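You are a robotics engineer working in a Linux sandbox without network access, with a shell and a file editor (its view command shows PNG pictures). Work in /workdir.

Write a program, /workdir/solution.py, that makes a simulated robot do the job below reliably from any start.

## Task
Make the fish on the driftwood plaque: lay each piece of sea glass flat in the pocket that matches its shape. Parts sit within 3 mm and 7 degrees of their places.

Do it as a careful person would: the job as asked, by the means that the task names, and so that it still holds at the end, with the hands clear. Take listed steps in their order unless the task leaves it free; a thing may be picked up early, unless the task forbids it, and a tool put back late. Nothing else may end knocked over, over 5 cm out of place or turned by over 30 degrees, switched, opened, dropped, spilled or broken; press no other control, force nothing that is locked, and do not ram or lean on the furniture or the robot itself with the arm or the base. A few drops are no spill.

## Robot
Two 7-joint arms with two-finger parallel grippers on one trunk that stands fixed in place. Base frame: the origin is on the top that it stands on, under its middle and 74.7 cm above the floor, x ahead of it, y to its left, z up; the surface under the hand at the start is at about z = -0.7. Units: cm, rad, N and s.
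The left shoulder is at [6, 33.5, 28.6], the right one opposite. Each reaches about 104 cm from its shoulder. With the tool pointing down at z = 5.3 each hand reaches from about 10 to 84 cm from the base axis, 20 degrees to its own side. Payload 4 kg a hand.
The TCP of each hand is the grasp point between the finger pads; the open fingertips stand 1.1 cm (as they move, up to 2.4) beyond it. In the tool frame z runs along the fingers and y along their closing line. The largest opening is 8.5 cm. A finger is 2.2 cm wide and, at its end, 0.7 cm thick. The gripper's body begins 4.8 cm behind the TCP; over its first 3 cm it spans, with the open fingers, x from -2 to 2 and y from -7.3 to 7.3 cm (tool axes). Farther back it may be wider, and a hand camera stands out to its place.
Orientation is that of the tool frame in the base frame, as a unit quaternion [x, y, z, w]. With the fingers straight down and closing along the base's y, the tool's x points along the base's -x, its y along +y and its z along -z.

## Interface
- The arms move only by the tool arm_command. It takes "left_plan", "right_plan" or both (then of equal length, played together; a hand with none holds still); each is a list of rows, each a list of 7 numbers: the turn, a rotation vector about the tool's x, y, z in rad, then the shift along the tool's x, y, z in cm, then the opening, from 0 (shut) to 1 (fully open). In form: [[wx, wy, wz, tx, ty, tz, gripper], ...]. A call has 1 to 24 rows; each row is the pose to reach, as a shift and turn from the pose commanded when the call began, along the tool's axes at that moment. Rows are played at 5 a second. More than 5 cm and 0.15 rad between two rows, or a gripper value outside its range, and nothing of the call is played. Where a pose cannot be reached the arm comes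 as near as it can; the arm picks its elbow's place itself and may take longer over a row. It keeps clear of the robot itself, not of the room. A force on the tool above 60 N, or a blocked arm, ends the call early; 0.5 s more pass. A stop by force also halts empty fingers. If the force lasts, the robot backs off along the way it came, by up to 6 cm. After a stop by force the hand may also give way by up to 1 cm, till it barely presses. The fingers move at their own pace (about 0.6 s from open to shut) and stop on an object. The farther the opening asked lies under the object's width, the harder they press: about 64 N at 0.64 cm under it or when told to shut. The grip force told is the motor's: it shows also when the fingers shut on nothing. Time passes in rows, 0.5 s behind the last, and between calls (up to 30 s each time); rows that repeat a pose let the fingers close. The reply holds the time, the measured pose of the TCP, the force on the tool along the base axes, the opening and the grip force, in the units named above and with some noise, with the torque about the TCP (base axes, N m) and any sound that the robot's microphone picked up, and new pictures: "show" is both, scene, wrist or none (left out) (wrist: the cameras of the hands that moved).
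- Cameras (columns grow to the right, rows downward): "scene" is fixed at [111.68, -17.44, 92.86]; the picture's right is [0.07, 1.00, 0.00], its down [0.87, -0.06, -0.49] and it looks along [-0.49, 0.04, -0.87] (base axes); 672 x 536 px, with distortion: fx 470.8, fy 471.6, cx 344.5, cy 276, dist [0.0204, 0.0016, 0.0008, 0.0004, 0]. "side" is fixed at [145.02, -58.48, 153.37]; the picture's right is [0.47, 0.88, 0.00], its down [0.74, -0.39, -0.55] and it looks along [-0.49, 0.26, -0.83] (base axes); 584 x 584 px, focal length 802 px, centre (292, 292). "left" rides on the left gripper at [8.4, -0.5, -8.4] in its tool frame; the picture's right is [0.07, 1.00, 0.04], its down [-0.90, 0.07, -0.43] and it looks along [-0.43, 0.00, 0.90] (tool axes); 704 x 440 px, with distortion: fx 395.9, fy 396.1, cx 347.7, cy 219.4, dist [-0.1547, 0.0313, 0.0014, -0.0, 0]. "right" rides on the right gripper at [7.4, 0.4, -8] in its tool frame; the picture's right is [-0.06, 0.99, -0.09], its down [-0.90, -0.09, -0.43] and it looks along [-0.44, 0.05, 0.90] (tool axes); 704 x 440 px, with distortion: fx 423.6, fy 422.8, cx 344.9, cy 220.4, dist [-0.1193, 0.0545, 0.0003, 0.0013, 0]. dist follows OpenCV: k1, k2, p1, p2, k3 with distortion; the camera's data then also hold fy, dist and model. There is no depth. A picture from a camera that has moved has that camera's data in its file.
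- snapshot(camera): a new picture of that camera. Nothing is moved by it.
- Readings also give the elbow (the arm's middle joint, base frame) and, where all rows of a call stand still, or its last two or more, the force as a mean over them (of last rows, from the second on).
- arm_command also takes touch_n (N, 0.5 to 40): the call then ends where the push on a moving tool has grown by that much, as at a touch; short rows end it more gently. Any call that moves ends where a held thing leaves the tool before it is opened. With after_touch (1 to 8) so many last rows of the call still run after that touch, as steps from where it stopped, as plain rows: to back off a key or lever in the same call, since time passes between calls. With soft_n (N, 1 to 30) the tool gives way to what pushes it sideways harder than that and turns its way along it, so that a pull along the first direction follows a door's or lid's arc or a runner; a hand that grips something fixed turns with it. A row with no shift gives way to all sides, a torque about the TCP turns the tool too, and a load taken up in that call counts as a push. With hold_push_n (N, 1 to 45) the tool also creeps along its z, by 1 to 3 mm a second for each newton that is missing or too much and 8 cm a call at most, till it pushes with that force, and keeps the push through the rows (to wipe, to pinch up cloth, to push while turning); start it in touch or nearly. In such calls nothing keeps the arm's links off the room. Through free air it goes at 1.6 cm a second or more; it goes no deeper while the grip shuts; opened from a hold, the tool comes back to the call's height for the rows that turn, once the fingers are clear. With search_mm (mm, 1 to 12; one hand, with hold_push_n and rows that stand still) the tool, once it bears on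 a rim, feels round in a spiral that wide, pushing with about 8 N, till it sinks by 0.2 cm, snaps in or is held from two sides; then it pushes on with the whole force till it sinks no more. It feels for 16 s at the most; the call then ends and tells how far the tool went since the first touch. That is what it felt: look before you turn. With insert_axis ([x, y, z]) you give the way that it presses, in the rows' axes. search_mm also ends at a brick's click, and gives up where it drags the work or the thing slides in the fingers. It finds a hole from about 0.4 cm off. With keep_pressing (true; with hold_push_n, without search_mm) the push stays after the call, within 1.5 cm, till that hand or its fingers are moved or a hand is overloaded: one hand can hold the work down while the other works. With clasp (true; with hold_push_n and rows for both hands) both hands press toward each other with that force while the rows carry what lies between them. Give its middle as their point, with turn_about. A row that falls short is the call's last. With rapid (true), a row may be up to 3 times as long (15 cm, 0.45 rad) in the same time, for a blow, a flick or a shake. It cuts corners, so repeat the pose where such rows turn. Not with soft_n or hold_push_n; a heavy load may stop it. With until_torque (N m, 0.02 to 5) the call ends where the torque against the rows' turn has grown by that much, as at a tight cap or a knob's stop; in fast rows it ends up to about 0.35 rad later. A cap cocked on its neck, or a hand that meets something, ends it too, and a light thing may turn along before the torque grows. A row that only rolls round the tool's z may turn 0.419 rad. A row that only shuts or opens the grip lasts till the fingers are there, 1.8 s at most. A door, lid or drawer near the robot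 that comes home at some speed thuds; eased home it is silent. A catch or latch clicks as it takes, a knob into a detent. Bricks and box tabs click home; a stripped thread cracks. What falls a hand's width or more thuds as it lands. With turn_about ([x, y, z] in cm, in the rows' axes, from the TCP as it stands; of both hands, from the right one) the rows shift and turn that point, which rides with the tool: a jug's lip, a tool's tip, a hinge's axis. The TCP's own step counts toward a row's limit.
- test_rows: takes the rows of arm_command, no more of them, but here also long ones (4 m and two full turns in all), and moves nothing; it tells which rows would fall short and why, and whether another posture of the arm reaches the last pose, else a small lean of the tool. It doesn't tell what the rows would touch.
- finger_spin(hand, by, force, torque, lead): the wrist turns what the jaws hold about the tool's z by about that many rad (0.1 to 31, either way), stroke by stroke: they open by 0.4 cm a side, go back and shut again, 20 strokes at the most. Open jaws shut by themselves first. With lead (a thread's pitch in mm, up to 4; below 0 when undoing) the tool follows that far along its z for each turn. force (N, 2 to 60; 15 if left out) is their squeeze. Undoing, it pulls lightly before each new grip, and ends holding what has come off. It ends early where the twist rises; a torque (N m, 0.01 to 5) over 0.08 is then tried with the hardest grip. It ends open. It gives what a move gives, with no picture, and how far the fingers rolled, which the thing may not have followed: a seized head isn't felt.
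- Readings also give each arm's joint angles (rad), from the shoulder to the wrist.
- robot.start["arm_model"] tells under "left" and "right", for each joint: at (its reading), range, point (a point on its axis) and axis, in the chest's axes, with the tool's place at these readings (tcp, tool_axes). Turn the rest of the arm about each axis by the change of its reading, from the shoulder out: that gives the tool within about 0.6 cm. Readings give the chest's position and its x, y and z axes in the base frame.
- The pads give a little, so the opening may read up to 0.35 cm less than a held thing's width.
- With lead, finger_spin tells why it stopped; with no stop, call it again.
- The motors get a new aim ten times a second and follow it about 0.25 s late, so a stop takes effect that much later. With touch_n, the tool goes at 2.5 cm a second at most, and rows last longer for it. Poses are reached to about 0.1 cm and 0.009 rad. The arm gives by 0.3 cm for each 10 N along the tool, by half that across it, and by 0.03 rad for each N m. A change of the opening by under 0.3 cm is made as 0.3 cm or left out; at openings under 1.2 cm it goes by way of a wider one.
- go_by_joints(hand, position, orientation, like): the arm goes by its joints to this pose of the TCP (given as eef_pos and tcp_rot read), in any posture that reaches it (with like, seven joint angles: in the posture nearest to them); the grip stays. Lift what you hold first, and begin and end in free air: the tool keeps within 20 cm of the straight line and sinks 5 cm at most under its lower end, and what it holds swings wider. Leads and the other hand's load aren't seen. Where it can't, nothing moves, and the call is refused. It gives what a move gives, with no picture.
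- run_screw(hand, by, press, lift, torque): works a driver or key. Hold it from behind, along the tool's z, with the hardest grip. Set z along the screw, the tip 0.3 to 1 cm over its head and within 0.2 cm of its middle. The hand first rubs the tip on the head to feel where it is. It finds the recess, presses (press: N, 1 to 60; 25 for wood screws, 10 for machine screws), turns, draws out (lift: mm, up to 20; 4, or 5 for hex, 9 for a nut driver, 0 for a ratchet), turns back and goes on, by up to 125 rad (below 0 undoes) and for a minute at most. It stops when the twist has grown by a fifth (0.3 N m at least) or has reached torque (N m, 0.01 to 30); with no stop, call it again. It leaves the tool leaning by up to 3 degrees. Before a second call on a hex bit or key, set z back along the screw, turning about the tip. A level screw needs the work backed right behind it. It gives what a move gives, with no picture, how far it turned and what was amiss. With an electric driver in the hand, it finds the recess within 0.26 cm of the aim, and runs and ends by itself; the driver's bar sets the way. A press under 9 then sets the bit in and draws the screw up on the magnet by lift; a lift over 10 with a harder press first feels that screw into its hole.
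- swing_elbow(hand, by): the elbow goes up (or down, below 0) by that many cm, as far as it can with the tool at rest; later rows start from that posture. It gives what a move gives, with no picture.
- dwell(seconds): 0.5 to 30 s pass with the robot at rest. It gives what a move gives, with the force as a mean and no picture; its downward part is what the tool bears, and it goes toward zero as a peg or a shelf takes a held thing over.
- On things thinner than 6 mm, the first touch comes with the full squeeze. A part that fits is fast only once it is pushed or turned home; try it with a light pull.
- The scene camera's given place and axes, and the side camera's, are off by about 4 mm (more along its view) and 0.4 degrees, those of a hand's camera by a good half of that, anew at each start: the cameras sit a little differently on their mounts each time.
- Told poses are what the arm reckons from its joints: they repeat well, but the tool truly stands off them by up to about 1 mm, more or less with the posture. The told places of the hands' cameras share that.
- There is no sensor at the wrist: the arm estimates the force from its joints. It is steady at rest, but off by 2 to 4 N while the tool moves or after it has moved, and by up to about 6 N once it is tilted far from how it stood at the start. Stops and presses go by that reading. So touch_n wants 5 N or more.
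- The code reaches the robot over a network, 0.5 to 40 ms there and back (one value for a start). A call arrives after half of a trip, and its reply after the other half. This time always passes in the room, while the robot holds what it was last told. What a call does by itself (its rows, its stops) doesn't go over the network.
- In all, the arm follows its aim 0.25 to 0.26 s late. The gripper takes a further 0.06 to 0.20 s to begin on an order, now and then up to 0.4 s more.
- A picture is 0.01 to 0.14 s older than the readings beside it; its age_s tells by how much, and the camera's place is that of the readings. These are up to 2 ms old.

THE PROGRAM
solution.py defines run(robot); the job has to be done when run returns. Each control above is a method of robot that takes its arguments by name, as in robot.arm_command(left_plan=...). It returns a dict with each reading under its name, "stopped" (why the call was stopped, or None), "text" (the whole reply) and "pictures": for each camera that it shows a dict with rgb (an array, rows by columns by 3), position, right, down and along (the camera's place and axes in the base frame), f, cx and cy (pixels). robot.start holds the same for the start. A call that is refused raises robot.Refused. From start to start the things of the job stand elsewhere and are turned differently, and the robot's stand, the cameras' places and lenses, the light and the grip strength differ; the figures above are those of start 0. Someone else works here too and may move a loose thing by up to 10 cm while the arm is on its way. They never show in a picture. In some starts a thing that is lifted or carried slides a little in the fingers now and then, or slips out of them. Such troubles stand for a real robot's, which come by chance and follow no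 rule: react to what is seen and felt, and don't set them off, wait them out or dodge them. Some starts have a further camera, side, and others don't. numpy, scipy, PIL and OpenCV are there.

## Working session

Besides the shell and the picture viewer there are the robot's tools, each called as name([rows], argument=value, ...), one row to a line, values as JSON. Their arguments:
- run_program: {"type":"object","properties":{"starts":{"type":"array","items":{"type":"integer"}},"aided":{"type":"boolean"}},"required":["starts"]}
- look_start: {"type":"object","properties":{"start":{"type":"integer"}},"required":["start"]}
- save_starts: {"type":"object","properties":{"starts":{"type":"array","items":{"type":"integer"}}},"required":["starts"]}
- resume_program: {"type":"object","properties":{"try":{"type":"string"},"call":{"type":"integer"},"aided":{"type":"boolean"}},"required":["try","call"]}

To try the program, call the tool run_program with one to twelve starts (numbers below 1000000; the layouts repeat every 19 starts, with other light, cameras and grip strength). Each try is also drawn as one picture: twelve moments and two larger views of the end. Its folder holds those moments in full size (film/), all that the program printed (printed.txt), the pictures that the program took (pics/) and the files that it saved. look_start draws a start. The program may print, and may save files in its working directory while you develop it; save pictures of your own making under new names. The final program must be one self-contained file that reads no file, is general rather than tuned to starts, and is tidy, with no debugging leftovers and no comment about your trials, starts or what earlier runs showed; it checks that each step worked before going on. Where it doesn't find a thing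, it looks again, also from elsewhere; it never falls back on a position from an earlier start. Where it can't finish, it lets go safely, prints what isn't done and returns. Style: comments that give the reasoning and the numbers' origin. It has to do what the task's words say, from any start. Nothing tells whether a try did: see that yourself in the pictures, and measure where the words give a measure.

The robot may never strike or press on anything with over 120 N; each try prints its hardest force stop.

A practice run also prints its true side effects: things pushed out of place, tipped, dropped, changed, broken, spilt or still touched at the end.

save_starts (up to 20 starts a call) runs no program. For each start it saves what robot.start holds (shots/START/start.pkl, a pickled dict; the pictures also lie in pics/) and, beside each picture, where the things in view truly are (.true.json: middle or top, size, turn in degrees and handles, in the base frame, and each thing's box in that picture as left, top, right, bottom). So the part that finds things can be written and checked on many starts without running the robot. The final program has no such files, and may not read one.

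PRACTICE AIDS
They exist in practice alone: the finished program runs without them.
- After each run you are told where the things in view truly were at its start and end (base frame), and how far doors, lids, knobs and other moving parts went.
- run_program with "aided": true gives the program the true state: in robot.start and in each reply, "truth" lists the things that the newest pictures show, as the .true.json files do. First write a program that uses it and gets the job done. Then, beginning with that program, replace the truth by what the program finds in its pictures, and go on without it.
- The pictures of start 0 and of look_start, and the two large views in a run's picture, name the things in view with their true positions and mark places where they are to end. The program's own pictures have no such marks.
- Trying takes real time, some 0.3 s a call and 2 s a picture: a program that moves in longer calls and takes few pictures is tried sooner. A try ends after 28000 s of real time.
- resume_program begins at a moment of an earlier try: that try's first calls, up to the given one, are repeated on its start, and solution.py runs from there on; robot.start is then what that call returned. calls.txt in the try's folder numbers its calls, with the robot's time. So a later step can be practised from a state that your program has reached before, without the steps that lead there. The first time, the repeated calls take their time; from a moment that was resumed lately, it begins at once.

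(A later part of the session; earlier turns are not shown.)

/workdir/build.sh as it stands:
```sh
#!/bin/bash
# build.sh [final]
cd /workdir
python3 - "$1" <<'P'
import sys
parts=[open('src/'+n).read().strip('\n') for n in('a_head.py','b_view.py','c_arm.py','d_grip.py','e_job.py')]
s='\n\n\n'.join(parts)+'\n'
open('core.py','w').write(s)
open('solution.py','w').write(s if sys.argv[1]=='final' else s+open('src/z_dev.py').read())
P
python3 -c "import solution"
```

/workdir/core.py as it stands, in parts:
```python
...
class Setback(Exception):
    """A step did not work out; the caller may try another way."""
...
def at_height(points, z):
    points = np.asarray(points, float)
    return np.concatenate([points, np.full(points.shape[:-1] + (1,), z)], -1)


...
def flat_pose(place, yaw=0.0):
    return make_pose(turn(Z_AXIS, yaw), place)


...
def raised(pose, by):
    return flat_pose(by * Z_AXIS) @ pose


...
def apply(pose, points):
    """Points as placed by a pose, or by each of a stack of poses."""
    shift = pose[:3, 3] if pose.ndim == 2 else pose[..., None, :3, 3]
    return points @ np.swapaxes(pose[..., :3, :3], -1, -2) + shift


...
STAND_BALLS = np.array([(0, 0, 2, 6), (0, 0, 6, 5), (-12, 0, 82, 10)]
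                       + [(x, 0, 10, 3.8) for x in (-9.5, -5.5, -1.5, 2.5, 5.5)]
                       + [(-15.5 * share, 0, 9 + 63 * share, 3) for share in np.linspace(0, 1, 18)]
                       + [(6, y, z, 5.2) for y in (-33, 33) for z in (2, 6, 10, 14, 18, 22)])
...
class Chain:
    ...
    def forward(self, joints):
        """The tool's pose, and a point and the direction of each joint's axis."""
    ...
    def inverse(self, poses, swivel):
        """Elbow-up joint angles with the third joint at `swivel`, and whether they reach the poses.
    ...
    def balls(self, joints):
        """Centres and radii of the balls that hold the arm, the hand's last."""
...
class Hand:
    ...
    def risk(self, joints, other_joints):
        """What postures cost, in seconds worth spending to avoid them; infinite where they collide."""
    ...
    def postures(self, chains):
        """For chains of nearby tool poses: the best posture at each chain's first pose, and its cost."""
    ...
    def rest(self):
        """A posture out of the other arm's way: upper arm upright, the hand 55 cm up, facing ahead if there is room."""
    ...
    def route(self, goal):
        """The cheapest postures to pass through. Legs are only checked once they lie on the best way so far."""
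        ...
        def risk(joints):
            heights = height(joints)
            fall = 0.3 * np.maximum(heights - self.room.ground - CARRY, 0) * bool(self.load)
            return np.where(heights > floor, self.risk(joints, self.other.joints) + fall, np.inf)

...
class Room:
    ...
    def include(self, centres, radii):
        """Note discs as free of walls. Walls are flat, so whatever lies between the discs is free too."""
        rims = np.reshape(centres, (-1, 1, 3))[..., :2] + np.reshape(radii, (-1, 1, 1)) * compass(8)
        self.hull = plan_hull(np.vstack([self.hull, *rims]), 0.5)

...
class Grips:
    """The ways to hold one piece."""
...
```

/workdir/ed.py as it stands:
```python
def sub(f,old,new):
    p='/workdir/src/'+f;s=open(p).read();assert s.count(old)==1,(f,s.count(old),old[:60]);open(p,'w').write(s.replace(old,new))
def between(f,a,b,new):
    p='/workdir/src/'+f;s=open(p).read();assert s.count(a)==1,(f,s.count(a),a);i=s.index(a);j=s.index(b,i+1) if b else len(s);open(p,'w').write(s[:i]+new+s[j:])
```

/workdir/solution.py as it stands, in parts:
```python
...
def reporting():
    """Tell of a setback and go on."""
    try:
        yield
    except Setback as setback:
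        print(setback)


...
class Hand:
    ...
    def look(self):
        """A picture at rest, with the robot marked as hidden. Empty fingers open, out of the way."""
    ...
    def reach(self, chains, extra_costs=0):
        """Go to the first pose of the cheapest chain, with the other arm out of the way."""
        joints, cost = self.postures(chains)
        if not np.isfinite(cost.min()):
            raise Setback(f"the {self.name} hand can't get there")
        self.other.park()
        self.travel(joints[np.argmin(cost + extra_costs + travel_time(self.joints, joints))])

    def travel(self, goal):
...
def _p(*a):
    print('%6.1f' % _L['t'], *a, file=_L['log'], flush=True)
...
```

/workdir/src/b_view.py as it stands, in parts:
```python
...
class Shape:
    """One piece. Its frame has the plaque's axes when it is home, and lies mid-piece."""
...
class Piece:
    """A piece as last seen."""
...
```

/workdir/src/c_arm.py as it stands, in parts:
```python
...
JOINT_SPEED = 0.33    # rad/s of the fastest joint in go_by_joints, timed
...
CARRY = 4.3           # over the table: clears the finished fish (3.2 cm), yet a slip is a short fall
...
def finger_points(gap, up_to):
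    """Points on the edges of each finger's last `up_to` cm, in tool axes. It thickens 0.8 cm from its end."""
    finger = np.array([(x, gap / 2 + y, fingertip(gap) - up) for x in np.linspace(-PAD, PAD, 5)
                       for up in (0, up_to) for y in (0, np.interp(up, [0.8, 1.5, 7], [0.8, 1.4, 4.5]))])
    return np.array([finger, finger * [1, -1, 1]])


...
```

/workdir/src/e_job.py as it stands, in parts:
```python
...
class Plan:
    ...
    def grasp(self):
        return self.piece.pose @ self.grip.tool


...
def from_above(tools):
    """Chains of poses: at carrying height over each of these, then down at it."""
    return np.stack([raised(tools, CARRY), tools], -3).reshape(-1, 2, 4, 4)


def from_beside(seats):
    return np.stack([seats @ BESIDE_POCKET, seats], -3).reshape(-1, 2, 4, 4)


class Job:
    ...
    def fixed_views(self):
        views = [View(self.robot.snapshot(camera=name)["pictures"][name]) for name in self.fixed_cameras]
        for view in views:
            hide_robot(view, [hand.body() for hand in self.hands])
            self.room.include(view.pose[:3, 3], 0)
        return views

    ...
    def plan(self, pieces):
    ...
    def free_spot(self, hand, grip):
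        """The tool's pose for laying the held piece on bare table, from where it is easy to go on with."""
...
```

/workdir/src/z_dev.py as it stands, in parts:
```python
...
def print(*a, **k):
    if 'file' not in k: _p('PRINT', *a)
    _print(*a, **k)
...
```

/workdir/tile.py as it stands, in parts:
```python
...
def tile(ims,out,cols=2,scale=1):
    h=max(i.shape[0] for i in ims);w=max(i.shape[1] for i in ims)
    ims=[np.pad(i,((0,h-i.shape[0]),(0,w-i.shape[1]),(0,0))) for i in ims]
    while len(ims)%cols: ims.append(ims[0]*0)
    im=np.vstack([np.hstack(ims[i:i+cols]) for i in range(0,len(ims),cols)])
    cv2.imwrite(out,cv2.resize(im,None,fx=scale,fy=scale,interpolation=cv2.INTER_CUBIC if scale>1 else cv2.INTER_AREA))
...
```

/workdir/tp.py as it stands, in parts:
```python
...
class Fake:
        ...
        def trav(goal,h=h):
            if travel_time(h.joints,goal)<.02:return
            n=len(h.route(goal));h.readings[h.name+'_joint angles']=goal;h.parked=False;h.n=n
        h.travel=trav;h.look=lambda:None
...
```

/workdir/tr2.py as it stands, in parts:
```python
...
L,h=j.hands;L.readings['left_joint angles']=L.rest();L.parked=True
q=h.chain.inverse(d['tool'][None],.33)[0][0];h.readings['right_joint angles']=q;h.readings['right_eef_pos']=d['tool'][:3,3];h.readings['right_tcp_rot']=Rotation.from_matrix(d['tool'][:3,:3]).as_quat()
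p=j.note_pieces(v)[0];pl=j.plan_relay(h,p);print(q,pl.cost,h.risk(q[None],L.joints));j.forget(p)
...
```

View /workdir/v/a.png

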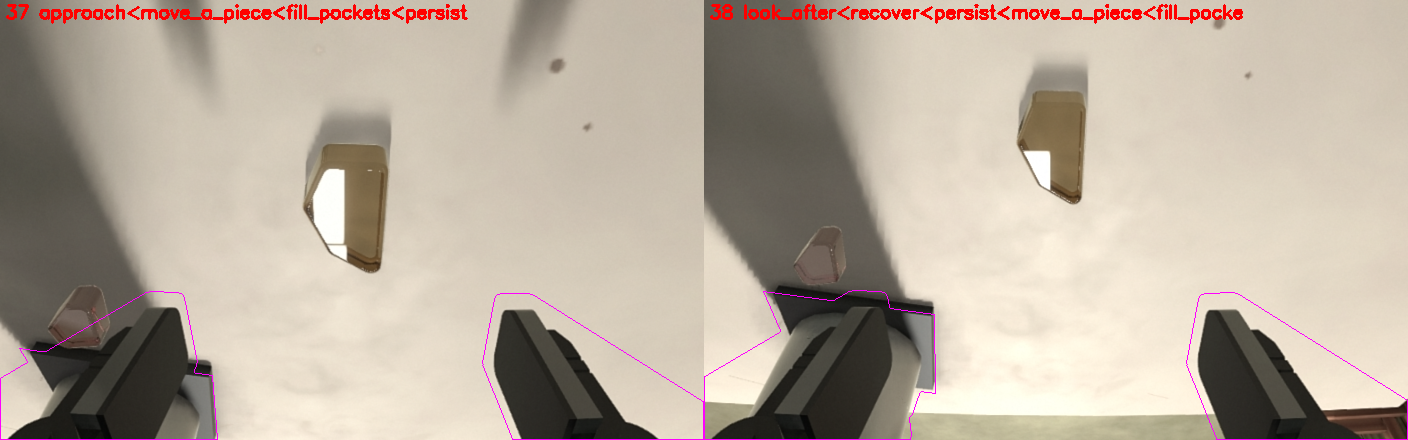

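```bash
cd /workdir && cat > tr3.py <<'P'
from tr2 import *
direct=np.linspace(q,g[0],7);level=h.chain.forward(direct)[0];print(level[:,:3,3]);level[:,2,3]=6.8
for by in (0,4,9,16,25,33):
    s,ok=h.chain.inverse(raised(level,by),direct[:,2]);c,r=h.chain.balls(s)
    D=cdist(c[:,3:].reshape(-1,3),STAND_BALLS[:,:3]).reshape(7,-1,len(STAND_BALLS))-STAND_BALLS[:,3]-r[3:,None]
    print(by,ok*1,h.risk(s,L.joints),[(round(x.min(),1),)+tuple(map(int,np.unravel_index(x.argmin(),x.shape))) for x in D])
P
python3 tr3.py | sed 's/np.float64//g'
```

```text
[ 2.517  0.598  0.33   2.456 -0.019  0.691  0.319] 63.286454362161805 [0.]
[17.227 -8.514  2.501] [[ 1.101  0.745 -0.     1.868 -0.033  1.127 -0.03 ]] [0.]
[[  2.6   -23.19    6.85 ]
 [  2.618 -20.395   6.462]
 [  3.551 -17.394   6.201]
 [  5.484 -14.427   6.086]
 [  8.445 -11.763   6.137]
 [ 12.397  -9.693   6.37 ]
 [ 17.227  -8.514   6.801]]
0 [1 1 1 1 1 1 1] [ 0. inf inf inf inf inf  0.] [((3.1), 20, 28), ((-0.8), 8, 14), ((-6.0), 8, 14), ((-4.6), 13, 6), ((-3.6), 13, 7), ((-0.1), 18, 7), ((3.1), 18, 7)]
4 [1 1 1 1 1 1 1] [0.      inf   inf   inf   inf 4.599 0.   ] [((3.1), 20, 29), ((-1.1), 8, 15), ((-5.3), 8, 15), ((-2.5), 13, 6), ((-1.8), 13, 7), ((1.5), 18, 7), ((4.3), 18, 7)]
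9 [1 1 1 1 1 1 1] [2.074   inf   inf   inf 1.487 0.    0.   ] [((2.9), 20, 30), ((-1.5), 8, 17), ((-4.0), 8, 16), ((-1.1), 15, 12), ((2.5), 13, 7), ((5.2), 18, 7), ((7.2), 20, 7)]
16 [1 1 1 1 1 1 1] [ 3.522    inf    inf 32.058  0.     0.     0.   ] [((3.1), 20, 31), ((-1.2), 8, 19), ((-2.8), 8, 18), ((0.5), 15, 14), ((5.7), 15, 13), ((8.0), 18, 12), ((12.1), 20, 7)]
25 [1 1 1 1 1 1 1] [2.924   inf   inf 1.778 0.    0.    0.   ] [((4.2), 8, 21), ((-0.8), 8, 21), ((-0.6), 8, 21), ((2.4), 15, 16), ((7.6), 18, 15), ((10.0), 18, 14), ((15.0), 18, 14)]
33 [1 1 1 1 0 0 0] [20.486    inf 22.635 22.931 30.    30.    30.   ] [((4.4), 8, 23), ((0.2), 8, 23), ((1.2), 8, 23), ((4.2), 15, 18), ((9.1), 18, 17), ((11.8), 18, 16), ((16.9), 18, 16)]
```

```bash
cd /workdir && cat > tr4.py <<'P'
# Monte Carlo of routes from tight places
from tp import *
import os
j=Job(Fake(0));j.scale=1.;j.plaque=flat_pose([34,0,1.3],-np.pi/2);j.shapes=[Shape(i,1.) for i in range(10)];j.grips=[Grips(s) for s in j.shapes]
j.fixed_views();j.room.include(at_height(j.border,0),10);j.room.include([[20,50,0],[20,-50,0],[-5,20,0],[-5,-20,0]],8)
def reset():
    for h in j.hands:h.parked=False;h.readings[h.name+'_joint angles']=h.rest();h.parked=True;h.load=None
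reset()
if not os.path.exists('/tmp/routes.pkl'):
    rng=np.random.default_rng(1);C=[]
    while len(C)<70:
        x,y=rng.uniform(-12,18),rng.uniform(-50,50)
        if min(np.hypot(x,y)-1,np.hypot(x-6,abs(y)-33))<8.5:continue
        reset();i=rng.integers(10);p=Piece(j.shapes[i],flat_pose([x,y,0],rng.uniform(0,7)),np.array([1,0]),1,20);j.loose={p:3}
        try:pl=j.plan([p])
        except Setback:print('no plan',x,y);continue
        h=pl.hand;q=h.postures(from_above(pl.grasp))[0][0];j.loose={};h.readings[h.name+'_joint angles']=q;h.readings[h.name+'_eef_pos']=pl.grasp[:3,3]
        h.load=replace(p,pose=np.linalg.inv(pl.grip.tool))
        g=h.postures(from_beside(j.plaque@p.shape.home@pl.grip.tool) if pl.direct else from_above(j.free_spot(h,pl.grip)))[0][0]
        C.append((j.hands.index(h),h.load,q,g,x,y))
    pickle.dump(C,open('/tmp/routes.pkl','wb'))
T=0;bad=0
for k,load,q,g,x,y in pickle.load(open('/tmp/routes.pkl','rb')):
    reset();h=j.hands[k];r=h.joints;out=[]
    for a,b,l in((r,q,None),(q,g,load),(q,r,None)):
        h.readings[h.name+'_joint angles']=a;h.load=l;t=time.time()
        try:w=h.route(b);o='n%d z%.0f'%(len(w),h.chain.forward(w)[0][:,2,3].max() if l else 0)
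        except Setback:o='FAIL';bad+=1
        out.append((o,round(time.time()-t,1)));T+=time.time()-t
    if any(o=='FAIL' or t>1.5 for o,t in out) or int(out[1][0].split('z')[1])>16:print(k,round(x),round(y),out,flush=True)
print(bad,T)
P
python3 tr4.py
```

```text
1 -11 25 [('n2 z0', 2.7), ('FAIL', 7.3), ('n2 z0', 1.4)]
0 -4 -34 [('FAIL', 10.9), ('n2 z15', 4.3), ('FAIL', 10.8)]
1 -6 30 [('FAIL', 10.1), ('n2 z14', 4.8), ('n3 z0', 3.1)]
0 -4 -28 [('n2 z0', 7.9), ('n2 z9', 0.9), ('n3 z0', 1.4)]
0 -10 -24 [('FAIL', 11.0), ('n3 z8', 3.4), ('n2 z0', 1.2)]
0 -9 -30 [('FAIL', 10.4), ('FAIL', 6.7), ('FAIL', 9.7)]
0 -3 -19 [('n2 z0', 0.5), ('n2 z9', 5.3), ('n2 z0', 0.5)]
0 -10 -1 [('n2 z0', 2.0), ('FAIL', 5.2), ('n2 z0', 2.1)]
1 -3 27 [('n2 z0', 1.7), ('n3 z8', 1.8), ('n2 z0', 0.9)]
1 -8 46 [('FAIL', 9.4), ('FAIL', 5.7), ('FAIL', 9.7)]
1 -6 -11 [('FAIL', 11.4), ('FAIL', 7.2), ('n3 z0', 3.0)]
1 0 47 [('FAIL', 10.6), ('FAIL', 5.0), ('FAIL', 9.8)]
1 -11 -1 [('FAIL', 10.9), ('FAIL', 5.8), ('FAIL', 10.5)]
1 -3 25 [('n2 z0', 10.3), ('n3 z20', 3.6), ('n2 z0', 3.5)]
1 -8 22 [('n2 z0', 0.4), ('n2 z20', 3.2), ('n2 z0', 0.4)]
0 -11 -33 [('FAIL', 12.0), ('FAIL', 7.6), ('FAIL', 10.8)]
0 -4 -24 [('n2 z0', 1.1), ('n2 z16', 3.1), ('n2 z0', 0.7)]
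1 -9 24 [('n2 z0', 8.3), ('n2 z13', 2.9), ('n2 z0', 1.2)]
1 -11 -7 [('FAIL', 10.3), ('FAIL', 6.1), ('FAIL', 10.4)]
0 -10 -41 [('FAIL', 9.6), ('n3 z21', 3.2), ('n2 z0', 3.4)]
0 -2 37 [('n2 z0', 1.0), ('n3 z31', 0.5), ('n2 z0', 1.0)]
1 -10 43 [('FAIL', 10.2), ('FAIL', 6.0), ('n2 z0', 3.0)]
1 -11 31 [('n2 z0', 9.1), ('n2 z20', 1.8), ('FAIL', 9.3)]
30 402.6158585548401
```

```bash
cd /workdir && python3 - <<'P'
from ed import *
between('c_arm.py','    def route(self, goal):','# ---------------------------------------------------------------------------------------------\n# The room','''    def route(self, goal):
        """The postures to pass through: the direct way, lifted as needed, or else a way round."""
        ends = np.array([self.joints, goal])
        low_points = self.load.solid if self.load else finger_points(self.gap, 0)

        def height(joints):
            return apply(self.chain.forward(joints)[0], low_points.reshape(-1, 3))[..., 2].min(1)

        def risk(joints):
            heights = height(joints)
            fall = 0.3 * np.maximum(heights - self.room.ground - CARRY, 0) * bool(self.load)
            return np.where(heights > floor, self.risk(joints, self.other.joints) + fall, np.inf)

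        floor = min(*height(ends), self.room.ground + CARRY) - 0.5
        direct = np.linspace(*ends, 7)
        level = self.chain.forward(direct)[0]
        level[:, 2, 3] = np.linspace(*level[[0, -1], 2, 3], 7)
        lifts = [0, 1.5, 4, 9, 16, 25]
        lifted, reached = self.chain.inverse(np.vstack([raised(level, by) for by in lifts]),
                                             np.tile(direct[:, 2], len(lifts)))
        stops = np.vstack([direct, lifted[reached]])
        way = cheapest_way(ends, stops, risk)
        if way is None:
            way = cheapest_way(ends, np.vstack([stops, *way_round(ends, self.chain, risk)]), risk)
        if way is None:
            raise Setback(f"no clear way for the {self.name} arm")
        return way


def travel_time(start, end):
    return np.abs(end - start).max(-1) / JOINT_SPEED


def cheapest_way(ends, stops, risk):
    """The best of some stops between two postures, or None. A leg is only checked once the best way uses it."""
    nodes = np.vstack([ends, stops[np.isfinite(risk(stops))]])
    cost = travel_time(nodes[:, None], nodes) + 1.0       # each stop takes about a second
    checked = set()
    while True:
        total, before = dijkstra(np.where(np.isfinite(cost), cost, 0), indices=0, return_predecessors=True)
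        if not np.isfinite(total[1]):
            return None
        way = [1]
        while way[0]:
            way.insert(0, before[way[0]])
        legs = set(zip(way, way[1:])) - checked
        if not legs:
            return nodes[way[1:]]
        for first, last in legs:
            between = np.linspace(nodes[first], nodes[last], int(cost[first, last] * 8))[1:]
            cost[first, last] *= 1 + risk(between).mean() / 2
        checked |= legs


def way_round(ends, chain, risk):
    """Grow trees of random clear steps from two postures. Yields the stops of the first ways on which they meet."""
    chance = np.random.default_rng(0)
    limit = 30 + np.nan_to_num(risk(ends), posinf=0).max()
    nodes, sides, parents, ways = ends, np.array([0, 1]), [None, None], 0
    for side in [0, 1] * 60:
        aims = chance.choice(nodes[sides == side], 16) + chance.normal(0, 0.4, (16, 7))
        for tree in (side, 1 - side):       # one tree steps out, then the other tries to join it there
            gaps = np.where(sides == tree, cdist(aims[:, :6], nodes[:, :6]), np.inf)
            steps = np.linspace(nodes[gaps.argmin(1)], np.clip(aims, chain.low + 0.1, chain.high - 0.1), 25)
            clear = np.cumprod(risk(steps[1:].reshape(-1, 7)).reshape(24, 16) < limit, 0)
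            aims = steps[clear.sum(0), range(16)]
            nodes, sides, parents = np.vstack([nodes, aims]), np.append(sides, [tree] * 16), [*parents, *gaps.argmin(1)]
        for joined in len(nodes) - 16 + np.flatnonzero(clear[-1])[:1]:
            ways += 1
            for node in (joined, joined - 16):
                while node is not None:
                    yield nodes[node]
                    node = parents[node]
        if ways == 5:
            return


''')
P
./build.sh; python3 tr4.py
```

```text
1 -11 25 [('n2 z0', 0.9), ('n2 z7', 5.6), ('n2 z0', 0.8)]
0 -4 -34 [('n2 z0', 4.6), ('n3 z6', 2.6), ('n4 z0', 4.4)]
1 -6 30 [('n2 z0', 4.0), ('n2 z15', 3.1), ('n3 z0', 4.2)]
0 -4 -28 [('n2 z0', 4.5), ('n2 z7', 1.9), ('n3 z0', 3.7)]
0 -10 -24 [('n3 z0', 4.2), ('n3 z12', 3.3), ('n2 z0', 3.9)]
0 -9 -30 [('n3 z0', 3.9), ('n2 z13', 6.0), ('n2 z0', 2.4)]
0 -3 -19 [('n2 z0', 0.6), ('n2 z7', 2.4), ('n2 z0', 1.0)]
0 -10 -1 [('n2 z0', 0.8), ('n3 z26', 4.1), ('n3 z0', 2.1)]
1 -3 27 [('n3 z0', 1.3), ('n2 z9', 1.9), ('n2 z0', 1.0)]
1 -8 46 [('n5 z0', 6.4), ('n3 z12', 10.0), ('n2 z0', 9.8)]
1 -6 -11 [('n4 z0', 4.1), ('n2 z18', 3.5), ('n3 z0', 1.2)]
1 0 47 [('n4 z0', 7.8), ('n4 z14', 7.9), ('n3 z0', 6.3)]
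1 -11 -1 [('n4 z0', 8.0), ('n3 z20', 7.9), ('n4 z0', 9.1)]
1 -3 25 [('n2 z0', 4.6), ('n3 z20', 3.5), ('n2 z0', 0.9)]
1 -8 22 [('n2 z0', 0.4), ('n4 z23', 3.0), ('n2 z0', 0.4)]
0 -11 -33 [('n3 z0', 4.9), ('n3 z20', 4.1), ('n2 z0', 2.3)]
0 -4 -24 [('n2 z0', 1.6), ('n3 z7', 2.4), ('n2 z0', 1.2)]
1 -9 24 [('n4 z0', 3.9), ('n2 z11', 2.6), ('n2 z0', 0.8)]
1 -11 -7 [('n3 z0', 9.7), ('n3 z43', 6.7), ('n3 z0', 6.7)]
0 -10 -41 [('n2 z0', 4.0), ('n2 z17', 2.9), ('n3 z0', 5.3)]
0 -2 37 [('n2 z0', 1.1), ('n3 z31', 0.5), ('n2 z0', 1.1)]
1 -10 43 [('n2 z0', 4.3), ('n3 z15', 2.5), ('n3 z0', 4.1)]
1 -11 31 [('n3 z0', 3.2), ('n3 z32', 4.0), ('n2 z0', 3.4)]
0 277.9552447795868
```

```bash
cd /workdir && cat > inj3.py <<'P'

# ---- dev only: visit tight places with empty fingers
def _fill(self, _):
    spots = [[(-10, -1), (-6, -11), (-3, 25), (-4, -24), (0, 47)], [(-11, 3), (-3, -19), (-4, -34), (-2, 37), (-8, 22)], [(-7, 9), (-4, -28), (1, -45), (-6, 30), (0, 10)]][int(self.plaque[1, 3] > 0) + int(self.plaque[1, 3] > 7)]
    for k, (x, y) in enumerate(spots):
        p = Piece(self.shapes[k], flat_pose([x, y, self.room.ground + .7], k), np.array([1, 0]), 1, 20)
        self.room.include([p.place], 8); _p('PRINT VISIT', x, y)
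        with reporting():
            pl = self.plan([p]); h = pl.hand
            h.reach(from_above(pl.grasp)); h.look()
            h.load = replace(p, pose=np.linalg.inv(pl.grip.tool))
            try: way = h.route(h.postures(from_above(self.free_spot(h, pl.grip)))[0][0])
            finally: h.load = None
            route = h.route; h.route = lambda goal: way
            try: h.travel(way[-1])
            finally: del h.route
Job.fill_pockets = _fill
P
./build.sh; cat inj3.py >> solution.py; python3 -c "import solution"
```

```text
(no output)
```

run_program(starts=[25,24,32], aided=true)

```text
start 25: the program ran to its end; ended at 205 s after 61 calls; force stops 0; side effects: none; picture: runs/015_start25/film.png
truly, at the start (base frame, cm): sea glass piece middle [32.9, -50.6, 0.1], turned -97.0 degrees; sea glass piece middle [33.8, -28.5, 0.1], turned -122.0 degrees; sea glass piece middle [24.0, 25.2, 0.1], turned 164.0 degrees; sea glass piece middle [44.5, -27.3, 0.1], turned -71.0 degrees; sea glass piece middle [16.3, 9.0, 0.1], turned 132.0 degrees; sea glass piece middle [-8.9, -11.4, 0.1], turned -101.0 degrees; sea glass piece middle [2.5, -18.7, 0.1], turned 0.0 degrees; sea glass piece middle [-10.7, 7.4, 0.1], turned -1.0 degrees; sea glass piece middle [16.8, -45.0, 0.1], turned -68.0 degrees; sea glass piece middle [37.6, -13.7, 0.1], turned -72.0 degrees; pottery shard middle [52.9, -33.5, -0.2], turned 98.0 degrees; driftwood plaque middle [20.5, -11.7, 0.4], turned -58.0 degrees
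truly, at the end (base frame, cm): sea glass piece middle [32.9, -50.6, 0.1], turned -97.0 degrees; sea glass piece middle [33.8, -28.5, 0.1], turned -122.0 degrees; sea glass piece middle [24.0, 25.2, 0.1], turned 164.0 degrees; sea glass piece middle [44.5, -27.3, 0.1], turned -71.0 degrees; sea glass piece middle [16.3, 9.0, 0.1], turned 132.0 degrees; sea glass piece middle [-8.9, -11.4, 0.1], turned -101.0 degrees; sea glass piece middle [2.5, -18.7, 0.1], turned 0.0 degrees; sea glass piece middle [-10.7, 7.4, 0.1], turned -1.0 degrees; sea glass piece middle [16.8, -45.0, 0.1], turned -68.0 degrees; sea glass piece middle [37.6, -13.7, 0.1], turned -72.0 degrees
the left arm refused: it found no way there; nothing moved
Not done; not in its pocket: head, front slice, middle slice, rear slice, tail root, upper tail fin, lower tail fin, back fin, belly fin, bubble
sim 205 s, real 164 s, cpu 64 s

start 24: the program ran to its end; ended at 233 s after 68 calls; force stops 0; side effects: none; picture: runs/015_start24/film.png
truly, at the start (base frame, cm): sea glass piece middle [27.8, 28.0, 0.4], turned -179.0 degrees; sea glass piece middle [22.2, 11.8, 0.4], turned -17.0 degrees; sea glass piece middle [61.5, -12.9, 0.4], turned 130.0 degrees; sea glass piece middle [56.3, 11.9, 0.4], turned -102.0 degrees; sea glass piece middle [31.1, -25.0, 0.4], turned 49.0 degrees; sea glass piece middle [25.5, 45.0, 0.4], turned 40.0 degrees; sea glass piece middle [20.8, -16.5, 0.4], turned 58.0 degrees; sea glass piece middle [19.8, -7.5, 0.4], turned -35.0 degrees; sea glass piece middle [37.6, -15.1, 0.4], turned -89.0 degrees; sea glass piece middle [56.6, 23.6, 0.4], turned 72.0 degrees; pottery shard middle [42.7, -34.6, 0.0], turned -93.0 degrees; mug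 middle [63.9, -41.0, 4.4], turned -69.0 degrees; driftwood plaque middle [38.3, 5.5, 0.7], turned -99.0 degrees
truly, at the end (base frame, cm): sea glass piece middle [27.8, 28.0, 0.4], turned -179.0 degrees; sea glass piece middle [22.2, 11.8, 0.4], turned -17.0 degrees; sea glass piece middle [61.5, -12.9, 0.4], turned 130.0 degrees; sea glass piece middle [56.3, 11.9, 0.4], turned -102.0 degrees; sea glass piece middle [31.1, -25.0, 0.4], turned 49.0 degrees; sea glass piece middle [25.5, 45.0, 0.4], turned 40.0 degrees; sea glass piece middle [20.8, -16.5, 0.4], turned 58.0 degrees; sea glass piece middle [19.8, -7.5, 0.4], turned -35.0 degrees; sea glass piece middle [37.6, -15.1, 0.4], turned -89.0 degrees; sea glass piece middle [56.6, 23.6, 0.4], turned 72.0 degrees
Not done; not in its pocket: head, front slice, middle slice, rear slice, tail root, upper tail fin, lower tail fin, back fin, belly fin, bubble
sim 233 s, real 170 s, cpu 60 s

start 32: the program ran to its end; ended at 193 s after 60 calls; force stops 0; side effects: none; picture: runs/015_start32/film.png
truly, at the start (base frame, cm): sea glass piece middle [33.9, 56.1, 0.6], turned -146.0 degrees; sea glass piece middle [47.7, -25.6, 0.6], turned -83.0 degrees; sea glass piece middle [58.2, 18.8, 0.6], turned 93.0 degrees; sea glass piece middle [31.0, -25.9, 0.6], turned -57.0 degrees; sea glass piece middle [39.7, 28.0, 0.6], turned 158.0 degrees; sea glass piece middle [13.0, 23.0, 0.6], turned -142.0 degrees; sea glass piece middle [19.9, -17.3, 0.6], turned -144.0 degrees; sea glass piece middle [12.7, -21.3, 0.6], turned 128.0 degrees; sea glass piece middle [49.1, 28.8, 0.6], turned 131.0 degrees; sea glass piece middle [18.0, -1.2, 0.6], turned 23.0 degrees; driftwood plaque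 middle [35.2, 8.1, 0.9], turned -103.0 degrees; pottery shard middle [58.3, 40.2, 0.2], turned 128.0 degrees; pottery shard middle [35.7, -31.6, 0.2], turned -110.0 degrees
truly, at the end (base frame, cm): sea glass piece middle [33.9, 56.1, 0.6], turned -146.0 degrees; sea glass piece middle [47.7, -25.6, 0.6], turned -83.0 degrees; sea glass piece middle [58.2, 18.8, 0.6], turned 93.0 degrees; sea glass piece middle [31.0, -25.9, 0.6], turned -57.0 degrees; sea glass piece middle [39.7, 28.0, 0.6], turned 158.0 degrees; sea glass piece middle [13.0, 23.0, 0.6], turned -142.0 degrees; sea glass piece middle [19.9, -17.3, 0.6], turned -144.0 degrees; sea glass piece middle [12.7, -21.3, 0.6], turned 128.0 degrees; sea glass piece middle [49.1, 28.8, 0.6], turned 131.0 degrees; sea glass piece middle [18.0, -1.2, 0.6], turned 23.0 degrees
Not done; not in its pocket: head, front slice, middle slice, rear slice, tail root, upper tail fin, lower tail fin, back fin, belly fin, bubble
sim 193 s, real 134 s, cpu 42 s
```

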